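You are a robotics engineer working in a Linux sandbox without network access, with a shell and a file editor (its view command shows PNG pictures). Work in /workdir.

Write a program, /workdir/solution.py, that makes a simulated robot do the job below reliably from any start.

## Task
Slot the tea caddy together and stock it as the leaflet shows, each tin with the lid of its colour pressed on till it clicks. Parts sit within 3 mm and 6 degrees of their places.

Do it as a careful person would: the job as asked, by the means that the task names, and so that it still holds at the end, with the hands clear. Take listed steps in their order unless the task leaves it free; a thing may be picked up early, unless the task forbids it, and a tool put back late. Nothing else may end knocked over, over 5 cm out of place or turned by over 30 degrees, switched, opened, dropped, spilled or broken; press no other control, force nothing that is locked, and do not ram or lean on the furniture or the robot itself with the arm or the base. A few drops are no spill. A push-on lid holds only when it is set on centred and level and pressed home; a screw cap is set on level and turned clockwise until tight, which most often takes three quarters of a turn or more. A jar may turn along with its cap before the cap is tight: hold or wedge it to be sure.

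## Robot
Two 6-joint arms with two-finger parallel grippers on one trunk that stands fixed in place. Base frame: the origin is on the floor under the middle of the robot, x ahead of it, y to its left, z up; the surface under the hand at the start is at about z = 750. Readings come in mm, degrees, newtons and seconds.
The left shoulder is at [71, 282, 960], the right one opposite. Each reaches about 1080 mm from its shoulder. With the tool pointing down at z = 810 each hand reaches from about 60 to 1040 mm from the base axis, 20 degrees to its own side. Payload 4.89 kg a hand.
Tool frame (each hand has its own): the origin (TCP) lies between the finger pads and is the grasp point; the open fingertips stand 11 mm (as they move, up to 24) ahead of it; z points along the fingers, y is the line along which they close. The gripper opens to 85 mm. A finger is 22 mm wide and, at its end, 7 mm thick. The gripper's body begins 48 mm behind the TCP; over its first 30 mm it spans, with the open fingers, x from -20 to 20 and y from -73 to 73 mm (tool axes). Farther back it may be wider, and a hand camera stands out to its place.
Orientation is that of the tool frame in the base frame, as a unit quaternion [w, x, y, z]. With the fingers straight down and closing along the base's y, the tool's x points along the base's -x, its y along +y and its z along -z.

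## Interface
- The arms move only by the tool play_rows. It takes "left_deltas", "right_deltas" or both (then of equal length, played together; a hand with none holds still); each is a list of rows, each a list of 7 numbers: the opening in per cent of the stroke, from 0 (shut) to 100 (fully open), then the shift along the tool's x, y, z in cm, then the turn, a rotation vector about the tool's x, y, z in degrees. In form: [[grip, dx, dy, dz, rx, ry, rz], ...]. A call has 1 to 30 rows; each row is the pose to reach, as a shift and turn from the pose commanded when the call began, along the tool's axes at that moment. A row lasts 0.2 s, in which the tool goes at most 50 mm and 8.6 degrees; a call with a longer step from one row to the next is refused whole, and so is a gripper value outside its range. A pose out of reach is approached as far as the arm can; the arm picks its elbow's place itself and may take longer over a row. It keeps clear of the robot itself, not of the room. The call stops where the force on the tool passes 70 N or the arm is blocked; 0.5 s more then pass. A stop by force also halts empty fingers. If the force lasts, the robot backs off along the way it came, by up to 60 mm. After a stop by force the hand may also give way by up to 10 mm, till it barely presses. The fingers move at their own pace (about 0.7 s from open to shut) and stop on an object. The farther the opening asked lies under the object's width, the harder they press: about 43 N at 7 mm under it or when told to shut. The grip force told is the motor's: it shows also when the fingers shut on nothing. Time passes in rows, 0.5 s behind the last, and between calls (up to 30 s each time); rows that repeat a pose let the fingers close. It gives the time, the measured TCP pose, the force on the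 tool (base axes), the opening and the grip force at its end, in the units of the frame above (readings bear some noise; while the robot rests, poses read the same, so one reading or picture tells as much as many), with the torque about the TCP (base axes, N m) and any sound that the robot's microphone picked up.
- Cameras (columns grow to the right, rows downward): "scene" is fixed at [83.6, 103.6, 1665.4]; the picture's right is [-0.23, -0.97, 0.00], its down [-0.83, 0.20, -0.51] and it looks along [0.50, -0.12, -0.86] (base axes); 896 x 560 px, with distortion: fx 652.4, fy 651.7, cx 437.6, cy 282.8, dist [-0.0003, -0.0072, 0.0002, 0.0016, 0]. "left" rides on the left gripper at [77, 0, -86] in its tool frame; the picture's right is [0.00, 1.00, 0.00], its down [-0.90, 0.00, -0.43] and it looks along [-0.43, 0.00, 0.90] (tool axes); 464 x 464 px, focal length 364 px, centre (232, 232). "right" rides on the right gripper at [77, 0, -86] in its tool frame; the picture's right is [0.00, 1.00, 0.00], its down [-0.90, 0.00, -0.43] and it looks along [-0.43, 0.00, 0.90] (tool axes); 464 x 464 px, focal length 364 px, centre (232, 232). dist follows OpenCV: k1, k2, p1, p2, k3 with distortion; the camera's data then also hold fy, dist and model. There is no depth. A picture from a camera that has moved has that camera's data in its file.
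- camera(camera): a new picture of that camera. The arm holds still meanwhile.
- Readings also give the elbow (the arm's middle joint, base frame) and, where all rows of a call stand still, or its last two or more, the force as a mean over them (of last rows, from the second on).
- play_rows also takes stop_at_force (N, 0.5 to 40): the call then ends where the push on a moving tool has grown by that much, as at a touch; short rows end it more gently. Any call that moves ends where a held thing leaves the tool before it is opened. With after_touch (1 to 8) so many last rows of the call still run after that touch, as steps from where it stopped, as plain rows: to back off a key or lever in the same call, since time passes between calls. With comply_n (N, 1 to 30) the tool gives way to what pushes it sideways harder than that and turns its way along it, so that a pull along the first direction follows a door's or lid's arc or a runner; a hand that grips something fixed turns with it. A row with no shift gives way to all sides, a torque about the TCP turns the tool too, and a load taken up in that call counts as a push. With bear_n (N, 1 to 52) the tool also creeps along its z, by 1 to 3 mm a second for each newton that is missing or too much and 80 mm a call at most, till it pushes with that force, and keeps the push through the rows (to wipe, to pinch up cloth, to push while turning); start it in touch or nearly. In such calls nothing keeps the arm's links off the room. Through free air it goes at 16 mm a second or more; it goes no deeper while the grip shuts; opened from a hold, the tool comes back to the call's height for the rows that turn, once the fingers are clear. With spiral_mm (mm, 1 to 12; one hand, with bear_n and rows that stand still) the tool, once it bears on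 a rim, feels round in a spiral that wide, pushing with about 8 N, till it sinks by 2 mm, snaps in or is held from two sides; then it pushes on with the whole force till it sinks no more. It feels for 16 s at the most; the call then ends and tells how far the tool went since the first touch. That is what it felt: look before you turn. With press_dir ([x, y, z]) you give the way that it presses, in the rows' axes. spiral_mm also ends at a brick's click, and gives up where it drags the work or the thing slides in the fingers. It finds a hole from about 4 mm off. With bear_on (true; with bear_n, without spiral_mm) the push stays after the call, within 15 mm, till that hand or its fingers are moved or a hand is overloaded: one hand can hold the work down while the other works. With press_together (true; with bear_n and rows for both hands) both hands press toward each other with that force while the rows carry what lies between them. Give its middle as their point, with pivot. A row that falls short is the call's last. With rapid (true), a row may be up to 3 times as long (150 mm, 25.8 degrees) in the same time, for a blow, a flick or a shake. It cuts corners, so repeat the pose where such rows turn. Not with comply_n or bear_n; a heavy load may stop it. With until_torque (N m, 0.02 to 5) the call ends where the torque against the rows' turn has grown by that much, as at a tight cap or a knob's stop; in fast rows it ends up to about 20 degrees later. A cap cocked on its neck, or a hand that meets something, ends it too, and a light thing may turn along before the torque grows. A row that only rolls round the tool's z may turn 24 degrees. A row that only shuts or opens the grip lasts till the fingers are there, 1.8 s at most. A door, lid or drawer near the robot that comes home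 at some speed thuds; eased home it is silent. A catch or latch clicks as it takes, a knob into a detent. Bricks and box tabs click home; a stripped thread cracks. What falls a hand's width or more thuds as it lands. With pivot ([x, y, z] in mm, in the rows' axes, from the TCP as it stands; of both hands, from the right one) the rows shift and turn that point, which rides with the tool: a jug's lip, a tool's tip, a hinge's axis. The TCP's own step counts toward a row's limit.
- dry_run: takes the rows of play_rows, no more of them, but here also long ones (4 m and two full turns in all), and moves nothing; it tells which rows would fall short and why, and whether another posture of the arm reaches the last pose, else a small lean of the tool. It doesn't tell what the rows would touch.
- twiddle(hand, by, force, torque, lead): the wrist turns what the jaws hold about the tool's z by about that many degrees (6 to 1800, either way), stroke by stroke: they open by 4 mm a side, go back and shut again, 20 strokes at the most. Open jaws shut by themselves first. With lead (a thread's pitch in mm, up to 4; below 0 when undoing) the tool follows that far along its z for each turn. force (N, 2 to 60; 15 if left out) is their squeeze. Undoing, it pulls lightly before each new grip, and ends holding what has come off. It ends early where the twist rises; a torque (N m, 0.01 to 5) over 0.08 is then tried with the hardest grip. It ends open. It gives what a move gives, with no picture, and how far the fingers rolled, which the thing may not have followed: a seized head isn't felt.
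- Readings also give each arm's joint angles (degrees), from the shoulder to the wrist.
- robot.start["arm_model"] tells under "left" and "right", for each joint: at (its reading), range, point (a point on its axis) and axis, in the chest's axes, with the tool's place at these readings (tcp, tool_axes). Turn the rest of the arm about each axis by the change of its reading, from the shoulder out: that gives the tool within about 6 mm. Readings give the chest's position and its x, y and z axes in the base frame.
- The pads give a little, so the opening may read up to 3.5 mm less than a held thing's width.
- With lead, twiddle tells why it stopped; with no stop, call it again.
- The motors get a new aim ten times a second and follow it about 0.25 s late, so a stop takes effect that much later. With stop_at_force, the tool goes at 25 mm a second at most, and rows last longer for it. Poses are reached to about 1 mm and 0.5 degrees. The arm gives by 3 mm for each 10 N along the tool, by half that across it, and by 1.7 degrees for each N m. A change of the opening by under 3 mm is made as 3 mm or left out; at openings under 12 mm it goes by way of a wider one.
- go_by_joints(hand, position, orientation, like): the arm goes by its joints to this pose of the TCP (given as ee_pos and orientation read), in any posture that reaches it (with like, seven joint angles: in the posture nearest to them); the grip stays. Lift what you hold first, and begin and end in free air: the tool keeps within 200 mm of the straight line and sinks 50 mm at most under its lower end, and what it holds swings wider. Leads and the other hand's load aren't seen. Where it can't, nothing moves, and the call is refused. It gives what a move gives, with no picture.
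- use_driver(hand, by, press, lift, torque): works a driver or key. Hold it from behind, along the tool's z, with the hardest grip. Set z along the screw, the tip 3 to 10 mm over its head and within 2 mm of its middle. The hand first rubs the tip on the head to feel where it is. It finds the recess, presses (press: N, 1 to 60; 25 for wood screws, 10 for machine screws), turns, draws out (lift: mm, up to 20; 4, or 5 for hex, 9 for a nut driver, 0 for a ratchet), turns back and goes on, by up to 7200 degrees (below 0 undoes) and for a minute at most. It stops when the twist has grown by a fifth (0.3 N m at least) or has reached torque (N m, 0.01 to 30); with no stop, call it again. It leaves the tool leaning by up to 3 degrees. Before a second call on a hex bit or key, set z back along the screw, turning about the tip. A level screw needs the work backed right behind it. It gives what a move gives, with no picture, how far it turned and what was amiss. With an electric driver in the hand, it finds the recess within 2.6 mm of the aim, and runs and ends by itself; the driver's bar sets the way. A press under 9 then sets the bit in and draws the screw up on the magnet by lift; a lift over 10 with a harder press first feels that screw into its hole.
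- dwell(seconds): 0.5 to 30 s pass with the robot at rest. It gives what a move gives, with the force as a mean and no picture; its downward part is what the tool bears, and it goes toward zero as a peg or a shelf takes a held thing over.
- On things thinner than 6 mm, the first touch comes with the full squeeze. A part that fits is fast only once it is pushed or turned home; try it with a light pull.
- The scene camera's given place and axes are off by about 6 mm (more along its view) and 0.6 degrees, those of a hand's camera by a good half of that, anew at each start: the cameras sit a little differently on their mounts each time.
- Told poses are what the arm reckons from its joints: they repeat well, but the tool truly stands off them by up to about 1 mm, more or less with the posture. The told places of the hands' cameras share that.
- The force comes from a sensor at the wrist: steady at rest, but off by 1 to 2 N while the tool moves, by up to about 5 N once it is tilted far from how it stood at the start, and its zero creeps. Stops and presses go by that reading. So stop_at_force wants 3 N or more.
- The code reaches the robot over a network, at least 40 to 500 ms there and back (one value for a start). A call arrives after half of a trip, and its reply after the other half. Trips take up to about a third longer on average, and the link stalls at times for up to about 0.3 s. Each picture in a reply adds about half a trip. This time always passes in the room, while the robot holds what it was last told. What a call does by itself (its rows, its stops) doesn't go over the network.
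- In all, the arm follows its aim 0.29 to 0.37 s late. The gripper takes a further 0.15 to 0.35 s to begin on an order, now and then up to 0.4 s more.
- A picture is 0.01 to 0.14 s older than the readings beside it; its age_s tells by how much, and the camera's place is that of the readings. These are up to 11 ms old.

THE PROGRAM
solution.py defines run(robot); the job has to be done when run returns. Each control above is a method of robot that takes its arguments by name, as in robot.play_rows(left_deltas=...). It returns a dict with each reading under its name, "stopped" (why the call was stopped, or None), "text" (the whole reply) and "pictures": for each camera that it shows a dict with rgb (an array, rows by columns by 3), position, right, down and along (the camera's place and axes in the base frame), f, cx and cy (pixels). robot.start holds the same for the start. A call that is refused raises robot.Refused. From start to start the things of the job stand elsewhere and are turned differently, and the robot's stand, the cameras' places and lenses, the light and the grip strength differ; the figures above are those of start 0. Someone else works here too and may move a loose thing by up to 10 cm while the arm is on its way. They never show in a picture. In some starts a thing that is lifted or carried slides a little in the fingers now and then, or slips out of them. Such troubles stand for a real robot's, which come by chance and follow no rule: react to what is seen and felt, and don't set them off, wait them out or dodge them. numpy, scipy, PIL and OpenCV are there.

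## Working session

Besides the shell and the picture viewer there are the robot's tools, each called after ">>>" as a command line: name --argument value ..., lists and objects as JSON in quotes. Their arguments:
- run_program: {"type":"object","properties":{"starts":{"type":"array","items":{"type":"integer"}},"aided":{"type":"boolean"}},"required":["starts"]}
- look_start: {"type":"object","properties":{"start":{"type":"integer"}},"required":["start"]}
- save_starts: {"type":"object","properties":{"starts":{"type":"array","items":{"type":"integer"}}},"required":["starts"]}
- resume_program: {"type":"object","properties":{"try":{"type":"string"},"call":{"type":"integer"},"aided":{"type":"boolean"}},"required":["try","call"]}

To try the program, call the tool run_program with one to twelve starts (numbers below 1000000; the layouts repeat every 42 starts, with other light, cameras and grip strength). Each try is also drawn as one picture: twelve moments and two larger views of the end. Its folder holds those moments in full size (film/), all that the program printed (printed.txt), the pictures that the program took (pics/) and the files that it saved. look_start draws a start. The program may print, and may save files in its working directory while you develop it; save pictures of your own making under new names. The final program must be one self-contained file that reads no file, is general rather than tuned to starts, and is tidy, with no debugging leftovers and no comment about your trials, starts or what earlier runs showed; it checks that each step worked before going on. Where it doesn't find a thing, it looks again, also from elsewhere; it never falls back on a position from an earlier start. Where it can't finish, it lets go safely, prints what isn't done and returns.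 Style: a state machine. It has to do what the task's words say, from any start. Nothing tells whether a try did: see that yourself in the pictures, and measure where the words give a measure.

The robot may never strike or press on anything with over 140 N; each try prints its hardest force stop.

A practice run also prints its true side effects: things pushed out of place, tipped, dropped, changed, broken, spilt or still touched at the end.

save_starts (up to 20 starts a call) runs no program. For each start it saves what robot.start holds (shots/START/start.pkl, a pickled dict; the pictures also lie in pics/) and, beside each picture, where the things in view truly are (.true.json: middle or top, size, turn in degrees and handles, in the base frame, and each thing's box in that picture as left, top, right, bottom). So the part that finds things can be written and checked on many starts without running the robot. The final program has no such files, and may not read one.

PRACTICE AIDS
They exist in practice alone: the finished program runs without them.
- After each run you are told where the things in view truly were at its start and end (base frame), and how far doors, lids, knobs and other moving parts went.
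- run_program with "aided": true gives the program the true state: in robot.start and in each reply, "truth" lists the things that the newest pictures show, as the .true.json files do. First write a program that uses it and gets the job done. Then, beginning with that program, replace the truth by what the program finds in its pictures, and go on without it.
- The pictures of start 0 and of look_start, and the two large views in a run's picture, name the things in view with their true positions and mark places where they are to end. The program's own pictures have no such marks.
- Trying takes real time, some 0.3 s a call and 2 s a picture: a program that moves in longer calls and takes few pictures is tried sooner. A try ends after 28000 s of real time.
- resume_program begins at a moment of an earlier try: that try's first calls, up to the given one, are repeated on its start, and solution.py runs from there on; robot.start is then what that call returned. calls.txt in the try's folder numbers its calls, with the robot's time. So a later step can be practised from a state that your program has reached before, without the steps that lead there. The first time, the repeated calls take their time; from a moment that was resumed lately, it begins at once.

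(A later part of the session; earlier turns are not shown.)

```bash
cd /workdir && cat src/h_cell.py src/i_plan.py
```

```text
# ---------------------------------------------------------------- the robot among its things

SURE, SEEN = 0.68, 0.45


def upright(T):
    return T[2, 2] > 0.8


class Thing:
    """A part or a fixture: what it is, where it was last seen and, while it is held, how it sits in the hand."""

    def __init__(self, name, shape, T=None, colour=None):
        self.name, self.shape, self.T, self.colour = name, shape, T, colour
        self.in_hand, self.width, self.strayed = None, None, False

    @property
    def solids(self):
        return [] if self.T is None else self.shape.at(self.T)

    @property
    def middle(self):
        return self.solids[0].T[:3, 3]


class Cell:
    """Both arms and all that is known of the room round them."""

    def __init__(self, robot):
        self.robot, self.readings = robot, dict(robot.start)
        self.arms = [Arm(robot, hand, self.readings) for hand in HANDS]
        self.left, self.right = self.arms
        self.table = Thing("table", TABLE)
        self.base = Thing("base", BASE)
        self.tray = Thing("tray", TRAY)
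        self.rack = Thing("rack", RACK)
        self.leaflet = Thing("leaflet", LEAFLET)
        self.parts = []
        self.unexplored = [box((260, -1500, 0), (1800, 1500, TABLE_Z + 220))]

    def things(self, without=()):
        everything = [self.table, self.base, self.tray, self.rack, self.leaflet] + self.parts
        return [t for t in everything if t.T is not None and t.in_hand is None and t not in without]

    def hiders(self, without=()):
        return [solid for thing in self.things((self.table, *without)) for solid in thing.solids]

    def other(self, arm):
        return self.right if arm is self.left else self.left

    def room(self, without=()):
        """All that stands still and must not be touched."""
        wall = [] if self.table.T is None else [ROOM_WALL.moved(self.table.T)]
        return ROBOT_BODY + wall + self.unexplored + [solid for thing in self.things(without) for solid in thing.solids]

    def go(self, arm, goal, grip=None):
        """Takes a free way to goal, parking the other arm first, and elsewhere if it is still in the way."""
        other = self.other(arm)
        if self.table.T is not None and not other.parked:
            self.park(other)
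        way = arm.route(goal, self.room() + other.solids())
        if way is None and self.table.T is not None and arm.route(goal, self.room()):
            self.park(other, clear_of=goal)
            way = arm.route(goal, self.room() + other.solids())
        if way is None:
            raise NoWay(f"the {arm.hand} arm finds no free way")
        arm.parked = False
        arm.move(*way, grip=grip)

    def park(self, arm, clear_of=None):
        """Draws an arm back to its own side; with clear_of, well away from the other arm at that pose."""
        room, other = self.room(), self.other(arm)
        for height, bearing, radius in itertools.product((1120, 1250), (40, 25, 10, 0, -15, -30, 65, 90), (300, 380)):
            way = turn(Z * arm.side * bearing) @ X
            goal = pose(arm.shoulder * (1, 1, 0) + radius * way + height * Z, hand_down(heading(way)))
            if arm.arm_clearance(goal, room)[0] < 15 or arm.hand_clearance(goal, arm.swept(), room)[0] < 25:
                continue
            if clear_of is not None and other.arm_clearance(clear_of, arm.solids(goal))[0] < 20:
                continue
            path = arm.route(goal, room + other.solids())
            if path:
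                arm.move(*path)
                break
        arm.parked = True

    def vantages(self, arm, target, distance, without=(), leans=(-25, -10, 5, 20, 35), unlike=(), spread=30.0,
                 toward=None, size=15.0):
        """Tool poses, the handiest first, from which the hand's camera has the target in clear sight.

        The line of sight differs by about spread from those of the views in unlike and is near the direction toward."""
        mount = nudged(CAMERA_MOUNT, arm.mount)
        poses, costs = [], []
        for yaw, lean, scale, aside in itertools.product(range(0, 360, 15), leans, (1.0, 1.25), (0, 14)):
            axes = hand_down(yaw, lean)
            sight = axes @ turn(Y * aside) @ mount[:3, 2]
            T = pose(target - sight * distance * scale - axes @ mount[:3, 3], axes)
            gap, angle = apart(arm.aim, T)
            cost = gap / 200 + angle / 45 + 8 * (scale - 1) + aside / 20 + abs(lean) / 60
            cost += sum(max(0, spread - angle_between(sight, target - view.eye)) / 3 for view in unlike)
            costs.append(cost + (0 if toward is None else angle_between(sight, toward) / 3))
            poses.append(T)
        poses, costs = np.array(poses), np.array(costs)
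        room, hiders = self.room(), self.hiders(without)
        spare = arm.arm_clearance(poses, room + (self.other(arm).solids() if self.other(arm).parked else []))
        marks = target + size * np.array([X, -X, Y, -Y, 0 * Z])
        for i in np.flatnonzero(spare > 0):
            eye = apply(poses[i], mount[:3, 3])
            costs[i] += 12 * np.any([solid.hides(eye, marks) for solid in hiders] + [marks[:, 0] > np.inf], 0).mean()
        for i in costs.argsort():
            if spare[i] > 0 and arm.hand_clearance(poses[i], arm.swept(), room)[0] > 20:
                yield poses[i]

    def look(self, arm, target, distance, **options):
        """A view of the target from this hand's camera."""
        for T in itertools.islice(self.vantages(arm, np.asarray(target, float), distance, **options), 12):
            try:
                self.go(arm, T)
                return arm.picture()
            except NoWay:
                continue
        raise NoWay(f"the {arm.hand} hand finds no place to look from")

    def calibrate(self, arm):
        """Fits the camera's mount, and the base's pose with it, to views of the base from several sides."""
        views = []
        for bearing, slant, x, y in ((0, 0, 90, 0), (0, 0, -90, 0), (-90, 30, 60, 0), (0, 30, 0, 60), (90, 30, -60, 0),
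                                     (180, 30, 0, -60)):
            toward = self.base.T[:3, :3] @ turn(Z * bearing) @ turn(-Y * slant) @ -Z
            views.append(self.look(arm, apply(self.base.T, (x, y, BASE_TOP)), 300, without=[self.base], toward=toward,
                                   leans=(-25, 5)))
        T, support = refine(BASE, self.base.T, views, (8, 8, 3, 0.1, 0.1, 3), self.hiders([self.base]),
                            (12, 8, 5, 3, 2, 1.5), arm)
        if support < 0.5:
            raise Trouble(f"the {arm.hand} camera does not bear out the base")
        if self.other(arm).calibrated:
            shift = self.base.T[:3, 3] - T[:3, 3]
            arm.shift, arm.aim = arm.shift + shift, shifted(arm.aim, shift)
        else:
            self.base.T = T
        arm.calibrated = True
        return views

    def platforms(self):
        return [thing.solids[0] for thing in (self.tray, self.base, self.rack)]

    def riders(self, carrier):
        """The parts that stand on or in the base or the rack."""
        return [part for part in self.things() if part in self.parts
                and carrier.solids[0].distance(part.middle * (1, 1, 0) + carrier.middle[2] * Z) < 0.1]

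    def walled(self, carrier):
        """The shape of the base or the rack together with the walls that stand in it, and all that may hide them."""
        walls = [part for part in self.riders(carrier) if part.shape in RACK_WALLS and upright(part.T)]
        parts = [(carrier.shape, np.eye(4))] + [(wall.shape, inv(carrier.T) @ wall.T) for wall in walls]
        return joined(parts, 4), self.hiders([carrier] + walls)

    def shift(self, carrier, T):
        """Notes a new pose of the base or the rack; what stands on it goes along."""
        for part in self.riders(carrier):
            part.T = T @ inv(carrier.T) @ part.T
        carrier.T = T

    def follow(self, carrier, views):
        """Notes just where the views show the base or the rack. Returns False if they show that it is not there."""
        shape, hiders = self.walled(carrier)
        if sum(len(shape.edges(carrier.T, view, hiders)[0]) for view in views) < 40:
            return True
        T, support = refine(shape, carrier.T, views, (1, 1, 0, 0, 0, 0.4), hiders, (4, 2.5, 1.5))
        if support > SURE:
            self.shift(carrier, T)
        return support > 0.55

    def relocate(self, arm, carrier):
        """Finds the base or the rack again after it has been moved."""
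        shape, hiders = self.walled(carrier)
        if carrier is self.base and len(shape.solids) == 1:
            shape = GROOVED_BASE
        self.unexplored = [drum(260, 0, 130).moved(carrier.T)]
        views = []
        for _ in range(3):
            views.append(self.look(arm, carrier.middle, 440, without=[carrier], unlike=views, spread=22))
        T = sweep(shape, carrier.T, views[:2], hiders, x=(114, 6), y=(114, 6), rz=(30, 2.5))
        T = sweep(shape, T, views, hiders, x=(6, 1.5), y=(6, 1.5), rz=(2.4, 0.6))
        T, support = refine(shape, T, views, (5, 5, 0, 0, 0, 2), hiders, (4, 3, 2, 1.5))
        self.unexplored = []
        if support < SEEN:
            raise Trouble(f"the {carrier.name} is not to be found")
        self.shift(carrier, T)

    def fit(self, thing, views, seated=False):
        """The pose of a thing near where it is thought to be, and how well the views bear it out."""
        hiders = self.hiders([thing])
        found = fit_loose(thing.shape, thing.colour, thing.T, views, hiders, seated)
        if found[1] < SURE:
            T = sweep(thing.shape, thing.T, views, hiders, x=(6, 1.5), y=(6, 1.5), z=(0 if seated else 4.5, 1.5))
            found = max(found, fit_loose(thing.shape, thing.colour, T, views, hiders, seated), key=merit_of)
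        return found if seated else self.grounded(thing, *found, views)

    def grounded(self, thing, T, merit, views):
        """The pose and merit of a loose thing, made to rest flat on the table or the tray if the views allow that."""
        up = T[:3, np.abs(T[2, :3]).argmax()]
        up = up * np.sign(up[2])
        level = pose(T[:3, 3], turn(unit(np.cross(up, Z)) * angle_between(up, Z)) @ T[:3, :3])
        rest = resting(thing.shape, level, self.platforms())[0]
        if thing.shape in RACK_WALLS or apart(rest, level)[1] > 0.1 or abs(rest[2, 3] - level[2, 3]) > 5 or up[2] < 0.98:
            return T, merit
        found = fit_loose(thing.shape, thing.colour, rest, views, self.hiders([thing]), seated=True)
        return found if found[1] > merit - 0.08 else (T, merit)

    def fit_held(self, thing, view):
        """How the thing sits in the fingers now, as it may have slid in them; None if the view does not show it."""
        view.held, start, pads = [], view.tool @ thing.in_hand, view.tool @ pose(12 * Z)
        slack = (1.5, 1, 1.5, 1, 1.5, 0.3)
        T, support = refine(thing.shape, start, [view], slack, reaches=(5, 3, 2), about=pads)
        if support < 0.8:
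            slid = sweep(thing.shape, start, [view], about=pads, x=(14, 1), z=(14, 1), ry=(20, 2))
            slid, better = refine(thing.shape, slid, [view], slack, reaches=(4, 3, 2), about=pads)
            if better > support + 0.12:
                T, support = slid, better
        view.held = thing.shape.at(T)
        slide = inv(pads) @ T @ inv(start) @ pads
        step = np.r_[slide[:3, 3], turn_of(slide)] * (1, 0, 1, 0, 1, 0)
        return inv(view.tool) @ stepped(start, step, pads) if support > SEEN else None

    def find(self, thing, views):
        """The likeliest pose of a part whose place is not known, and its merit."""
        if thing.shape not in RACK_WALLS:
            def search(*searched):
                return find_loose(thing.shape, thing.colour, views, self.table.T, self.platforms(), self.tray.solids[1:],
                                  self.hiders(searched))

            found = search(self.tray)
            if found[1] < SEEN and thing.strayed:
                T, merit = search(self.tray, self.base, self.rack)
                found = (T, merit) if merit > SURE else found
            if found[0] is None:
                return found
            return self.grounded(thing, *found, nearest_views(views, found[0][:3, 3] + 20 * Z, 5, self.hiders([self.tray])))
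        slots = [self.rack.T @ rack_slot(i) for i in range(len(RACK_WALLS))]
        slots += [self.base.T @ place for shape, place in WALL_PLACES if shape is thing.shape]
        walls = [part.T[:3, 3] for part in self.things() if part.shape in RACK_WALLS]
        found = [(None, 0.0)]
        for slot in slots:
            if all(np.linalg.norm(slot[:3, 3] - wall) > 12 for wall in walls):
                T = sweep(thing.shape, slot, views, self.hiders(), x=(40, 2), rx=(8, 2))
                found.append(fit_loose(thing.shape, thing.colour, T, views, self.hiders()))
        return max(found, key=merit_of)

    def amiss(self, parts, views):
        """Those of the parts whose places the views show without them."""
        def missing(part):
            hiders, skin = self.hiders([part]), apply(part.T, part.shape.skin)
            showing = [view for view in views if view.sees(skin, hiders).mean() > 0.6]
            return showing and colour_share(part.shape, part.T, part.colour, showing, hiders) < 0.2

        return [part for part in parts if missing(part)]

    def inspect(self, arm, thing, unlike=()):
        """A close and slanted view of a thing; of a flat one, from the side of a face."""
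        solid = thing.solids[0]
        across = solid.T[:3, 1] if upright(solid.T) else solid.T[:3, 2]
        eye = unlike[-1].eye if unlike else arm.shoulder
        across = across * np.sign(across @ (thing.middle - eye)) * (-1 if unlike else 1)
        toward = None if solid.cylinder else (0.5 if upright(solid.T) else 0.9) * across - Z
        for scale in (1.0, 1.5):
            try:
                return self.look(arm, thing.middle + 0.5 * solid.half[2] * Z, scale * (190 + solid.half.max()), without=[thing],
                                 toward=toward, unlike=unlike, size=0.6 * min(solid.half[0], 25))
            except NoWay:
                continue
        raise NoWay(f"the {thing.name} cannot be looked at")


# ---------------------------------------------------------------- planning a move

Grasp = collections.namedtuple("Grasp", "tool width cost twist", defaults=[0.0])
Kind = collections.namedtuple("Kind", "turns grasps entry push")
Plan = collections.namedtuple("Plan", "arm grasp opening turn target cost")
APPROACH, JAW_PLAY, RELEASE_PLAY, LEAST_GAP = 75.0, 11.0, 6.5, 0.7


def pinch(tip, axes, width, cost):
    """The grasp that brings the middle of the fingertips to tip when they have closed to width."""
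    return Grasp(pose(np.asarray(tip) - fingertip(width) * axes[:, 2], axes), width, cost)


def from_above(width, floors, leans, places=(0,), yaw=0.0, cost=0.0):
    """Grasps whose fingertips reach down to one of the floors, the first of which is the best."""
    return [pinch((x, 0, floor + FINGER_HALF_WIDTH * abs(np.sin(np.radians(lean)))), hand_down(yaw, lean), width,
                  cost + abs(lean) / 6 + abs(floor - floors[0]) / 2 + abs(x) / 6)
            for floor, lean, x in itertools.product(floors, leans, places)]


def slanted_clip_grasps():
    """Grasps by a clip's ends that keep clear of the table both while it lies and when it stands."""
    grasps = []
    for slant, back, side in itertools.product((25, 35, 45, 55, 65), (0, 3), (90, -90)):
        sine, cosine = np.sin(np.radians(slant)), np.cos(np.radians(slant))
        tip = (0, 4.0 - back - FINGER_HALF_WIDTH * cosine, 1.5 + FINGER_HALF_WIDTH * sine)
        grasps.append(pinch(tip, turn(X * slant) @ hand_down(side), 40, back + abs(slant - 45) / 10))
    return grasps


LEANS = (0, 15, -15, 28, -28, 38, -38, 48, -48)
ROUND, TWO_WAYS = np.arange(0, 360, 15), (0, 180)
KINDS = {SHORT_WALL: Kind(TWO_WAYS, from_above(5, (30,), LEANS), 14, 18),
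         LONG_WALL: Kind(TWO_WAYS, from_above(5, (20,), LEANS), 44, 22),
         TALL_WALL: Kind(TWO_WAYS, from_above(5, (78,), LEANS), 44, 22),
         TIN: Kind(ROUND, from_above(52, (48.5, 53), LEANS) + from_above(48, (65,), (0,), cost=1), 44, 0),
         POT: Kind(ROUND, from_above(50, (49, 56), LEANS), 48, 0),
         LID: Kind(ROUND, from_above(54.6, (2, 5, 7.5), LEANS), 13, 22),
         CLIP: Kind(TWO_WAYS, from_above(11, (5, 9), LEANS, (0, 9, -9)), 18, 25)}
END_GRASPS = from_above(40, (4, 9), LEANS, yaw=90)
SLANTED_GRASPS = slanted_clip_grasps()
LYING_GRASPS = [pinch((0, depth - FINGER_HALF_WIDTH * abs(np.sin(np.radians(lean))), CLIP_HEIGHT / 2),
                      turn(X * 90) @ hand_down(yaw, lean), 40 if yaw % 180 else CLIP_HEIGHT, 4 - depth + abs(lean) / 6)
                for depth in (3.5, 1.0) for yaw in (90, 270, 0, 180) for lean in LEANS[:5]]
# The fingers come askew to a standing clip and turn it square as they shut.
TWISTING_GRASPS = [grasp._replace(twist=twist, cost=grasp.cost + abs(twist) / 5)
                   for grasp in from_above(11, (4,), LEANS) for twist in (22, -22, 42, -42)]


def jaws(width, play):
    """An opening that leaves this much play; the gripper does not go straight to the smallest ones."""
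    return max(width + play, 12.5)


def headroom(thing, T):
    """How far a thing is raised from T to be clear of its place and of all that may stand on the table."""
    return max(KINDS[thing.shape].entry + 45, TABLE_Z + 100 - T[2, 3])


class Planner:
    """Chooses the arm and the grasp with which a thing can be both picked up and put down."""

    def __init__(self, cell, thing, ignoring=()):
        self.cell, self.thing, self.kind = cell, thing, KINDS[thing.shape]
        self.room = cell.room((thing, *ignoring))
        self.turns = np.array([flat((0, 0, 0), angle) for angle in self.kind.turns])

    def cheapest(self, arm, poses, ways, opening, start):
        """The least cost of working at one of the tool poses, coming and going by the ways, and that pose's index."""
        stops = [poses + np.c_[way, np.zeros(len(poses))][:, :, None] * (0, 0, 0, 1) for way in ways]
        spare = np.min([arm.arm_clearance(stop, self.room) for stop in [poses] + stops], 0)
        swing = np.degrees(Rotation.from_matrix(start[:3, :3].T @ poses[:, :3, :3]).magnitude())
        bounds = np.where((spare > 0) & (poses[:, 2, 2] < -0.3), np.maximum(20 - spare, 0) / 6 + swing / 150, np.inf)
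        points, best = hand_points(round(opening)), (np.inf, 0)
        for i in bounds.argsort():
            if bounds[i] + 2 >= best[0]:
                break
            gap = arm.hand_clearance(poses[i], points, self.room)[0]
            if gap > LEAST_GAP:
                path = [between(poses[i], stop[i], share) for stop in stops for share in (0.1, 0.25, 0.5, 1)]
                passing = arm.hand_clearance(path, points, self.room).min()
                if passing > LEAST_GAP:
                    best = min(best, (bounds[i] + 12 / min(passing, 8) + 4 / min(gap, 8), i))
        return best

    def pick(self, arm, grasp, T):
        """The cost of taking the thing from T with this grasp, and the turn and the opening that go with it."""
        poses = T @ self.turns @ flat((0, 0, 0), grasp.twist) @ grasp.tool
        ways = [-APPROACH * poses[:, :3, 2], np.tile(headroom(self.thing, T) * Z, (len(poses), 1))]
        span = grasp.width + 2 * self.thing.shape.solids[0].half[0] * abs(np.sin(np.radians(grasp.twist)))
        for play, extra in ((JAW_PLAY, 0), (RELEASE_PLAY, 4)):
            cost, i = self.cheapest(arm, poses, ways, jaws(span, play), arm.aim)
            if cost < np.inf:
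                break
        return cost + extra, self.turns[i], jaws(span, play)

    def place(self, arm, in_hand, width, targets, start):
        """The cost of the best way to put the thing, held like this, on one of the targets, and its pose there."""
        places = (np.array(targets)[:, None] @ self.turns).reshape(-1, 4, 4)
        ways = [np.array([headroom(self.thing, T) * Z for T in places])]
        cost, i = self.cheapest(arm, places @ inv(in_hand), ways, jaws(width, RELEASE_PLAY), start)
        return cost, places[i]

    def plan(self, grasps, targets, source=None):
        """The cheapest plan that takes the thing to one of the targets, or None."""
        source = self.thing.T if source is None else source
        best, least = None, np.inf
        options = [(grasp.cost + (0 if arm.calibrated else 6) + (2 if arm.parked else 0), arm, grasp)
                   for arm in self.cell.arms for grasp in grasps]
        for cost, arm, grasp in sorted(options, key=lambda option: option[0]):
            if cost + 4 > least or not len(targets):
                break
            picking, turned, opening = self.pick(arm, grasp, source)
            if cost + picking + 2 < least:
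                placing, target = self.place(arm, inv(grasp.tool), grasp.width, targets, source @ turned @ grasp.tool)
                if cost + picking + placing < least:
                    least = cost + picking + placing
                    best = Plan(arm, grasp, opening, turned, target, least)
        return best

    def free_spots(self, count=5):
        """Places on the table or the tray with the most room round them, well within reach."""
        cell = self.cell
        u, v = np.meshgrid(np.arange(60, TABLE_WIDTH - 60, 15), np.arange(45, 520, 15))
        places = apply(cell.table.T, np.stack([u, v, 0 * u], -1).reshape(-1, 3))
        beyond = np.abs(apply(inv(cell.tray.T), places))[:, :2] - TRAY.solids[0].half[:2]
        places[:, 2] += TRAY_TOP * (beyond.max(1) < 0)
        solids = [s for s in self.room if s.distance(places - 3 * Z).min() > 0 or s.T[2, 3] > TABLE_Z + TRAY_TOP]
        room = nearest(places + 10 * Z, solids, 110.0)
        merits = np.where((np.abs(beyond.max(1)) > 34) & (room > 42), room, -np.inf)
        span = np.linalg.norm(places - cell.left.shoulder, axis=1)
        merits -= np.maximum(np.maximum(span - 800, 380 - span), 0) / 2
        spots = []
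        while len(spots) < count and merits.max() > -np.inf:
            spots.append(places[merits.argmax()])
            merits[np.linalg.norm(places - spots[-1], axis=1) < 70] = -np.inf
        return spots

    def resting_places(self, lying=False):
        """Poses in which the thing can be set down for a while."""
        cell, shape = self.cell, self.thing.shape
        if shape in RACK_WALLS:
            slots = [cell.rack.T @ rack_slot(i) for i in range(len(RACK_WALLS))]
            walls = [part.T[:3, 3] for part in cell.things([self.thing]) if part.shape in RACK_WALLS]
            gaps = [min([np.linalg.norm(slot[:3, 3] - wall) for wall in walls] + [90]) for slot in slots]
            return [slot for slot, gap in zip(slots, gaps) if gap > max(max(gaps) - 5, 25)]
        yaws = (0,) if shape.solids[0].cylinder else range(0, 360 if lying else 180, 30)
        stance = pose(axes=turn(X * 90 * lying)) @ pose(-shape.solids[0].T[:3, 3])
        return [resting(shape, flat(spot, yaw) @ stance, cell.platforms()[:1])[0] for spot in self.free_spots() for yaw in yaws]

    def stopover(self, goal=None):
        """A plan that sets the thing down out of the way, and so that it can go on from there to goal; or None."""
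        def first(grasps, places, good):
            while places:
                plan = self.plan(grasps, places)
                if plan is None or good(plan.target):
                    return plan
                places = [T for T in places if min(max(apart(T @ turned, plan.target)) for turned in self.turns) > 1]
            return None

        def handy(T):
            return goal is None or self.plan(self.kind.grasps, [goal], T) is not None

        cell, stands = self.cell, self.resting_places()
        if self.thing.shape is not CLIP:
            return first(self.kind.grasps, stands, handy)
        if upright(self.thing.T):
            free = nearest(self.thing.middle, cell.tray.solids[1:]) > 25
            return first(self.kind.grasps + END_GRASPS + TWISTING_GRASPS * int(free), stands, handy)
        return (first(SLANTED_GRASPS, stands, handy)
                or first(LYING_GRASPS, self.resting_places(lying=True), lambda T: self.plan(SLANTED_GRASPS, stands, T)))
```

```bash
cd /workdir && cat src/z_job.py
```

```text
# ---------------------------------------------------------------- the job

# Where on the table the hand's camera looks, and along which line of sight: at first, and if something is still missing.
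SURVEY = [(400, 70, (0.1, 0, -1)), (610, 80, (0.4, 0, -1)), (570, 300, (0.4, 0.1, -1)), (440, 260, (0, 0, -1)),
          (540, 430, (0.35, 0.45, -1)), (380, 500, (0, 0.7, -1)), (200, 400, (0, 0.1, -1)), (200, 400, (0.5, 0.2, -1))]
SECOND_SURVEY = [(100, 300, (0, 0, -1)), (200, 100, (0, 0, -1)), (360, 60, (0, 0.5, -1)), (520, 50, (0, 0.4, -1)),
                 (650, 50, (0.2, 0.3, -1)), (650, 200, (0.2, -0.4, -1)), (650, 380, (0.2, 0, -1)), (500, 200, (-0.3, 0, -1)),
                 (600, 540, (0.2, 0.2, -1)), (400, 420, (0, 0, -1)), (400, 560, (-0.2, 0.8, -1))]
WALL_NAMES = {SHORT_WALL: "short wall", LONG_WALL: "long wall", TALL_WALL: "tall wall"}
MOST_SETBACKS, MOST_TRIES = 25, 12
PLACE_TOLERANCE, TURN_TOLERANCE = 2.3, 4.5
SLOT_CONTRAST = 0.12
CLICKS = ("snap", "click")


class Step:
    """One part of the leaflet: a thing and its place on the base; of a lid, also the tin that it closes."""

    def __init__(self, thing, base, place, tin=None):
        self.thing, self.base, self.place, self.tin = thing, base, place, tin
        self.done, self.clicked = False, False
        self.tries = self.presses = 0

    @property
    def goal(self):
        return self.base.T @ self.place

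    @property
    def unpressed(self):
        return self.tin is not None and not self.clicked

    @property
    def aim(self):
        """Where the thing is brought: to its goal, but a loose lid to just where its tin stands."""
        return shifted(self.goal, (self.tin.T - self.goal)[:3, 3] * (1, 1, 0)) if self.unpressed else self.goal

    def error(self):
        """How far the thing's middle is beside and above its goal, and by what angle it is turned."""
        shape, offset = self.thing.shape, inv(self.goal) @ self.thing.T
        x, y, z = apply(offset, shape.solids[0].T[:3, 3]) - shape.solids[0].T[:3, 3]
        yaw = 0.0 if shape.solids[0].cylinder else wrap(heading(offset[:3, 0]), 180)
        return np.hypot(x, y), z, np.hypot(angle_between(offset[:3, 2], Z), yaw)

    def sits(self):
        beside, above, angle = self.error()
        return beside < PLACE_TOLERANCE and abs(above) < PLACE_TOLERANCE and angle < TURN_TOLERANCE

    def wants_pressing(self):
        beside, above, angle = self.error()
        proud = self.unpressed or above > PLACE_TOLERANCE or angle > TURN_TOLERANCE
        return KINDS[self.thing.shape].push > 0 and proud and beside < 3 and above < 9 and angle < 12


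class Job:
    """The state machine: each state is a method that returns the next one."""

    def __init__(self, robot):
        self.cell = Cell(robot)
        self.arm = self.cell.left
        self.views, self.rounds, self.steps = [], [], []
        self.step = self.thing = self.plan = self.target = self.origin = None
        self.final, self.misses, self.setbacks, self.trouble = False, 0, 0, None

    def advance(self, state):
        try:
            return state()
        except (Trouble, self.cell.robot.Refused) as trouble:
            self.trouble = trouble
            self.setbacks += 1
            return self.recover if self.setbacks <= MOST_SETBACKS else self.finish

    # Getting to know the table

    def find_caddy(self):
        cell, arm = self.cell, self.cell.left
        below = arm.shoulder * (1, 0.4, 0) + (400, 0, TABLE_Z)
        hint = locate_base(View(cell.robot.camera(camera="scene")["pictures"]["scene"]))
        places = ([] if hint is None else [hint[:3, 3]]) + [below + (0, y, 0) for y in (0, -200, 200, 400)]
        for place in places:
            views = [cell.look(arm, place, 480, toward=-Z)]
            base = locate_base(views[0])
            if base is None:
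                continue
            views.append(cell.look(arm, apply(base, (-40, -20, 0)), 480, toward=-Z, unlike=views, spread=15))
            base, _ = refine(GROOVED_BASE, base, views, ON_TABLE, reaches=(6, 3, 2))
            table = locate_table(base, views)
            if table is not None:
                cell.base.T, cell.table.T, self.views = base, table, views
                cell.unexplored = [STOCK_AREA.moved(table), LEAFLET_AREA.moved(table)]
                return self.calibrate
        raise Trouble("the base is not to be seen")

    def calibrate(self):
        self.views += self.cell.calibrate(self.cell.left)
        self.rounds = [SURVEY, SECOND_SURVEY]
        return self.survey

    def survey(self):
        cell, table = self.cell, self.cell.table.T
        if not self.rounds:
            raise Trouble(self.trouble)
        for u, v, toward in self.rounds.pop(0):
            try:
                self.views.append(cell.look(cell.left, apply(table, (u, v, 20)), 370, toward=table[:3, :3] @ toward))
            except NoWay:
                continue
        return self.find_stock if self.steps else self.map_fixtures

    def map_fixtures(self):
        cell, views = self.cell, self.views
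        known = cell.base.solids
        table, _ = refine(TABLE, cell.table.T, views, (5, 5, 0.5, 0, 0, 1), known, (4, 2))
        found = []
        for shape, start, span in ((FULL_RACK, RACK_ON_TABLE, 60), (TRAY, TRAY_ON_TABLE, 40), (LEAFLET, LEAFLET_ON_TABLE, 70)):
            T, support = locate_fixture(shape, table @ start, views, known, span)
            if support < 0.3:
                self.trouble = "the rack, the tray or the leaflet is not to be seen"
                return self.survey
            known += shape.at(T)
            found.append(T)
        height = (found[0][2, 3] + cell.base.T[2, 3]) / 2
        for thing, T in zip((cell.table, cell.rack, cell.tray, cell.leaflet), [table] + found):
            thing.T = flat((*T[:2, 3], height), heading(T[:3, 0]))
        cell.parts = [Thing(WALL_NAMES[shape], shape, cell.rack.T @ rack_slot(i), "wood") for i, shape in enumerate(RACK_WALLS)]
        return self.list_steps

    def list_steps(self):
        cell = self.cell
        teas, sundries = read_leaflet(cell.leaflet.T, self.views, cell.hiders([cell.leaflet]))
        if teas is None or sundries is None:
            self.trouble = "the leaflet cannot be read"
            return self.survey
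        walls = cell.parts[::-1]
        tins = [Thing(f"{colour} tin", TIN, colour=colour) for colour in teas]
        lids = [Thing(f"{colour} lid", LID, colour=colour) for colour in teas]
        pots = [Thing(f"{colour} pot", POT, colour=colour) for colour in sundries]
        clips = [Thing(f"{colour} name clip", CLIP, colour=colour) for colour in sundries]
        cell.parts += lids + tins + pots + clips

        def row(things, y, z, under=(None,) * 3):
            return [Step(thing, cell.base, flat((x, y, z)), tin) for thing, x, tin in zip(things, (-PITCH, 0, PITCH), under)]

        self.steps = ([Step(wall, cell.base, place) for wall, (_, place) in zip(walls, WALL_PLACES)]
                      + row(clips, -PITCH, WALL_TOP - CLIP_DEPTH) + row(tins, PITCH / 2, BASE_TOP)
                      + row(lids, PITCH / 2, BASE_TOP + LID_SEAT, tins) + row(pots, -PITCH / 2, BASE_TOP))
        return self.find_stock

    def find_stock(self):
        """Looks in the views for all parts whose place is not known, and takes a closer look at doubtful ones."""
        cell = self.cell
        for thing in [part for part in cell.parts if part.T is None]:
            for _ in range(3):
                thing.T, merit = cell.find(thing, self.views)
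                if merit > SURE or merit < 0.25:
                    break
                self.views.append(cell.inspect(cell.left, thing, self.views[-1:]))
                thing.T = None
            else:
                thing.T, merit = cell.find(thing, self.views)
            if merit < SEEN:
                thing.T = None
        if self.rounds and any(part.T is None for part in cell.parts):
            return self.survey
        cell.unexplored = []
        return self.next_step

    def lose(self, thing):
        """Starts a search for a part that is not where it was thought to be: round that place, then all over the table."""
        cell = self.cell
        self.trouble, self.setbacks = f"the {thing.name} is not to be found", self.setbacks + (1 if thing.T is not None else 8)
        self.views, self.rounds = [], [SURVEY, SECOND_SURVEY]
        if thing.T is not None:
            u, v, _ = apply(inv(cell.table.T), thing.middle)
            self.rounds.insert(0, [(u, v, (0, 0, -1)), (u - 40, v + 50, (0.4, -0.2, -1)), (u + 40, v - 50, (0.2, 0.4, -1))])
        thing.T, thing.strayed, cell.unexplored = None, True, [STOCK_AREA.moved(cell.table.T)]
        return self.survey if self.setbacks <= MOST_SETBACKS else self.finish

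    def bear_out(self, thing):
        """Looks closely at a part, twice if need be, and notes its pose. Returns whether it is there."""
        cell, self.views = self.cell, []
        for _ in range(2):
            self.views.append(cell.inspect(cell.left, thing, self.views))
            for carrier in (cell.base, cell.rack):
                if thing in cell.riders(carrier) and not cell.follow(carrier, self.views):
                    cell.relocate(cell.left, carrier)
                    raise Trouble(f"the {carrier.name} has been moved")
            T, merit = cell.fit(thing, self.views)
            if merit > SURE or merit < 0.25:
                break
        if merit > SEEN:
            thing.T = T
        return merit > SEEN

    # Carrying out a step

    def next_step(self):
        self.step = next((step for step in self.steps if not step.done), None)
        if self.step is None:
            return self.review
        if self.step.tries >= MOST_TRIES:
            return self.finish
        self.thing = self.step.thing
        return self.sight if self.thing.T is not None else self.lose(self.thing)

    def sight(self):
        """Makes sure of the thing and of its neighbours."""
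        cell, thing = self.cell, self.thing
        if not self.bear_out(thing):
            return self.lose(thing)
        if thing.shape is CLIP:
            self.orient_clip(thing)
        views, placed = self.views, [step.thing for step in self.steps if step.done]
        near = [part for part in cell.things([thing] + placed)
                if part in cell.parts and np.linalg.norm(part.middle - thing.middle) < 180]
        for part in cell.amiss(near, views):
            if not self.bear_out(part):
                return self.lose(part)
        self.views = views
        return self.choose

    def orient_clip(self, clip):
        """Makes the clip's pose tell which of its narrow faces is the open one."""
        cell = self.cell
        if not upright(clip.T) and clip.T[2, 2] > -0.8:
            self.views.append(cell.inspect(cell.left, clip, self.views))
            clip.T, _ = cell.fit(clip, self.views)
        mouth, bridge = (slot_contrast(clip.T, height, self.views, cell.hiders([clip])) for height in (0, CLIP_HEIGHT))
        if (SLOT_CONTRAST if bridge is None else bridge) > (SLOT_CONTRAST if mouth is None else mouth):
            clip.T = clip.T @ pose(CLIP_HEIGHT * Z, turn(X * 180))

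    def choose(self):
        """Plans the next move: to the goal, else to a handier place, else clearing away a neighbour."""
        cell, thing, step = self.cell, self.thing, self.step
        planner, wanted = Planner(cell, thing), thing is step.thing
        step.tries += 1
        self.plan = planner.plan(KINDS[thing.shape].grasps, [step.aim]) if wanted else None
        self.final = self.plan is not None
        self.plan = self.plan or planner.stopover(step.aim if wanted else None)
        if self.plan:
            self.arm, thing.T = self.plan.arm, thing.T @ self.plan.turn
            self.head_for(self.plan.target)
            if not self.arm.calibrated:
                cell.calibrate(self.arm)
            return self.pick
        placed = [step.thing for step in self.steps if step.done]
        others = [part for part in cell.things([thing] + placed) if part in cell.parts]
        others.sort(key=lambda part: part.solids[0].distance(thing.middle))
        for count in range(1, 4):
            for chosen in itertools.combinations(others[:5], count):
                if Planner(cell, thing, chosen).stopover():
                    self.thing = next((other for other in chosen if Planner(cell, other).stopover()), chosen[0])
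                    return self.sight
        raise Trouble(f"the {thing.name} cannot be got at")

    def head_for(self, target):
        self.target = inv(self.step.aim) @ target if self.final else target

    @property
    def destination(self):
        return self.step.aim @ self.target if self.final else self.target

    def pick(self):
        cell, arm, thing, grasp = self.cell, self.arm, self.thing, self.plan.grasp
        twist = flat((0, 0, 0), grasp.twist)
        cell.go(arm, thing.T @ twist @ grasp.tool @ pose(-APPROACH * Z), grip=self.plan.opening)
        view = arm.picture()
        T, merit = cell.fit(thing, [view])
        if merit < SEEN or np.linalg.norm(apply(T, thing.shape.solids[0].T[:3, 3]) - thing.middle) > 4.5:
            raise Trouble(f"the {thing.name} is no longer where it was")
        thing.T, _ = cell.fit(thing, [earlier for earlier in self.views if earlier.arm is arm] + [view])
        tool = thing.T @ twist @ grasp.tool
        if arm.feel(tool @ pose(-50 * Z), tool, force=8, step=4.5) and apart(arm.tool, tool)[0] > 3.5:
            raise Trouble(f"a finger met something beside the {thing.name}")
        arm.set_grip(0)
        if not arm.holds(grasp.width):
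            arm.set_grip(min(max(self.plan.opening, arm.opening + RELEASE_PLAY), STROKE))
            raise Trouble(f"the fingers missed the {thing.name}")
        thing.T = thing.T @ twist
        thing.in_hand, thing.width, arm.load = inv(arm.aim) @ thing.T, grasp.width, thing
        self.origin, self.misses = thing.T, 0
        arm.move(shifted(arm.aim, headroom(thing, thing.T) * Z), step=20)
        return self.carry

    def carry(self):
        """Brings the thing over its destination and looks at both from there."""
        cell, arm, thing, step = self.cell, self.arm, self.thing, self.step
        cell.go(arm, shifted(self.destination, headroom(thing, self.destination) * Z) @ inv(thing.in_hand))
        view, before = arm.picture(), thing.in_hand
        in_hand = cell.fit_held(thing, view)
        thing.in_hand = before if in_hand is None else in_hand
        if self.final and not cell.follow(cell.base, [view]):
            cell.relocate(arm, cell.base)
            self.misses += 1
            return self.replan
        if self.final and step.unpressed:
            T, merit = cell.fit(step.tin, [view], seated=True)
            if merit > SURE:
                step.tin.T = between(step.tin.T, T, 0.6)
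        gap, angle = apart(before, thing.in_hand)
        return self.replan if gap > 5 or angle > 4 else self.insert

    def replan(self):
        """Checks that the destination can still be reached with the thing as it is held now."""
        arm, thing = self.arm, self.thing
        cost, target = Planner(self.cell, thing).place(arm, thing.in_hand, thing.width, [self.destination], arm.aim)
        if self.final and (cost == np.inf or self.misses > 2):
            return self.put_back
        if cost < np.inf:
            self.head_for(target)
        return self.carry

    def put_back(self):
        """Gives up the destination for now and chooses a place where the thing can be let go."""
        arm, thing = self.arm, self.thing
        planner = Planner(self.cell, thing)
        cost, target = planner.place(arm, thing.in_hand, thing.width, [self.origin], arm.aim)
        if cost == np.inf or apart(self.origin, self.destination)[0] < 1:
            places = [T for T in planner.resting_places() if apart(T, self.destination)[0] > 20]
            cost, target = planner.place(arm, thing.in_hand, thing.width, places or [self.origin], arm.aim)
        self.final, self.target, self.misses = False, target if cost < np.inf else self.origin, 0
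        return self.carry

    def insert(self):
        """Lowers the thing until it touches, works it in if it has caught on an edge, and pushes it home."""
        arm, thing, kind = self.arm, self.thing, KINDS[self.thing.shape]
        seat = self.destination @ inv(thing.in_hand)
        fitted = thing.shape in RACK_WALLS or self.final and kind.push > 0
        arm.heard.clear()

        def lower():
            if not (arm.aim[2, 3] > seat[2, 3] + 6 and arm.feel(shifted(arm.aim, (seat[2, 3] + 5 - arm.aim[2, 3]) * Z), force=7, step=4.5)):
                arm.feel(shifted(arm.aim, (seat[2, 3] - 9 - arm.aim[2, 3]) * Z), force=6, step=1.5)
            return arm.tool[2, 3] - seat[2, 3]

        arm.move(shifted(seat, (kind.entry + 25) * Z), step=20)
        short = lower()
        for _ in range(2 * fitted):
            if short > 6:
                arm.grope(3.5)
                short = lower()
        if short > 14 or short > 6 and fitted and thing.shape not in RACK_WALLS:
            self.misses += 1
            arm.move(shifted(arm.aim, max(headroom(thing, self.destination) - short, 20) * Z), step=20)
            return self.carry if self.misses < 2 else self.put_back
        if self.final and kind.push:
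            arm.feel(shifted(arm.aim, -(min(max(short, 0), 3) + 0.4 * kind.push) * Z), force=kind.push, step=1.5)
        return self.release

    def release(self):
        arm, thing = self.arm, self.thing
        if self.final and self.step.tin is not None:
            self.step.clicked |= any(word in sound for sound in arm.heard for word in CLICKS)
        thing.T = shifted(self.destination, ((arm.tool @ thing.in_hand) - self.destination)[:3, 3] * (1, 1, 0))
        thing.in_hand, arm.load = None, None
        arm.set_grip(jaws(thing.width, RELEASE_PLAY))
        arm.move(shifted(arm.aim, headroom(thing, thing.T) * Z), step=20)
        return self.check

    def check(self):
        """Looks at what has been set down; a step is done only when its part is seen to sit in its place."""
        cell, thing, step = self.cell, self.thing, self.step
        if not self.final:
            return self.next_step if thing is step.thing or self.bear_out(thing) else self.lose(thing)
        views = []
        for _ in range(2):
            views.append(cell.inspect(self.arm, thing, views))
            if not cell.follow(cell.base, views):
                cell.relocate(self.arm, cell.base)
                raise Trouble("the base has been moved")
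            seen = self.measure(step, views)
            if seen and step.sits():
                break
        if not seen:
            return self.lose(thing)
        if step.wants_pressing() and step.presses < 3:
            return self.press
        step.done = step.sits() and not step.unpressed
        self.trouble = self.trouble if step.done else f"the {thing.name} does not sit in its place"
        return self.next_step

    def measure(self, step, views):
        """Notes the pose of a part in the caddy. Returns whether the views show it."""
        cell, thing = self.cell, step.thing
        T, merit = cell.fit(thing, views, seated=thing.shape in (TIN, POT))
        if merit < SEEN and thing.shape in (TIN, POT):
            T, merit = cell.fit(thing, views)
        if merit > SEEN:
            thing.T = T
            if step.clicked:
                step.tin.T = shifted(step.tin.T, (T - step.tin.T)[:3, 3] * (1, 1, 0))
        return merit > SEEN

    def press(self):
        """Presses a part home with the shut fingertips."""
        cell, arm, thing, step = self.cell, self.arm, self.thing, self.step
        step.presses += 1
        planner, top = Planner(cell, thing), 2 * thing.shape.solids[0].half[2]
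        level = pose(thing.T[:3, 3], step.goal[:3, :3])
        for grasp in from_above(0, (top,), LEANS):
            cost, T = planner.place(arm, inv(grasp.tool), 0, [level], arm.aim)
            if cost < np.inf:
                tool = T @ grasp.tool
                cell.go(arm, shifted(tool, 40 * Z), grip=0)
                arm.heard.clear()
                arm.move(shifted(tool, 10 * Z), step=20)
                arm.feel(shifted(tool, -25 * Z), force=30 + 3 * step.presses, step=1.5)
                step.clicked |= step.tin is not None and any(word in sound for sound in arm.heard for word in CLICKS)
                arm.move(shifted(tool, 50 * Z), step=20)
                break
        return self.check

    # Setbacks and the end

    def recover(self):
        """After a setback: sees what the hand still holds, backs off, and takes the step up again."""
        cell, arm, thing = self.cell, self.arm, self.arm.load
        arm.play([arm.aim] * 3)
        if thing is not None and arm.opening > 2:
            thing.width = arm.opening
            arm.feel(shifted(arm.aim, max(TABLE_Z + 110 - (arm.aim @ thing.in_hand)[2, 3], 5) * Z), force=25, step=4.5)
            self.misses += 1
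            return self.replan if self.misses < 3 else self.put_back
        if thing is not None:
            thing.T, thing.in_hand, arm.load = arm.tool @ thing.in_hand, None, None
        if arm.aim[2, 3] < TABLE_Z + 140:
            arm.feel(arm.aim @ pose(-50 * Z), force=25, step=4.5)
        if thing is not None:
            return self.lose(thing)
        return self.next_step if self.steps else self.find_caddy

    def review(self):
        """Looks the stocked caddy over once more; a part that seems amiss is checked again."""
        cell, views = self.cell, []
        for x, y, toward in ((0, -45, (0, 0.45, -1)), (0, 20, (0.2, 0, -1))):
            views.append(cell.look(cell.left, apply(cell.base.T, (x, y, 70)), 270, toward=cell.base.T[:3, :3] @ toward,
                                   without=cell.parts))
        if not cell.follow(cell.base, views):
            cell.relocate(cell.left, cell.base)
            raise Trouble("the base has been moved")
        for step in self.steps:
            if step.thing.shape in (CLIP, LID, POT) and step.tries < MOST_TRIES:
                before = step.thing.T
                if not (self.measure(step, views) and step.sits()):
                    step.thing.T, step.done, step.tries = before, False, step.tries + 4
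                    self.step, self.thing, self.arm, self.final = step, step.thing, cell.left, True
                    return self.check
        return self.finish

    def finish(self):
        """Lets go of what is still held, takes the hands clear and says what is not done."""
        cell = self.cell
        for arm in cell.arms:
            try:
                if arm.load is not None:
                    arm.load.T, arm.load.in_hand, arm.load = None, None, None
                    arm.feel(shifted(arm.aim, (TABLE_Z - arm.aim[2, 3]) * Z), force=6, step=4.5)
                    arm.set_grip(arm.opening + 2 * JAW_PLAY)
                    arm.move(shifted(arm.aim, 120 * Z), step=20)
                if cell.table.T is not None and not arm.parked:
                    cell.park(arm)
            except (Trouble, cell.robot.Refused) as trouble:
                print(f"The {arm.hand} hand could not be taken clear: {trouble}.")
        undone = [step.thing.name for step in self.steps if not step.done]
        if undone or not self.steps:
            print(f"Not done: {', '.join(undone) or 'the whole job'} ({self.trouble}).")
        else:
            print("The caddy is put together and stocked.")


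def run(robot):
    job = Job(robot)
    state = job.find_caddy
    while state:
        state = job.advance(state)
```

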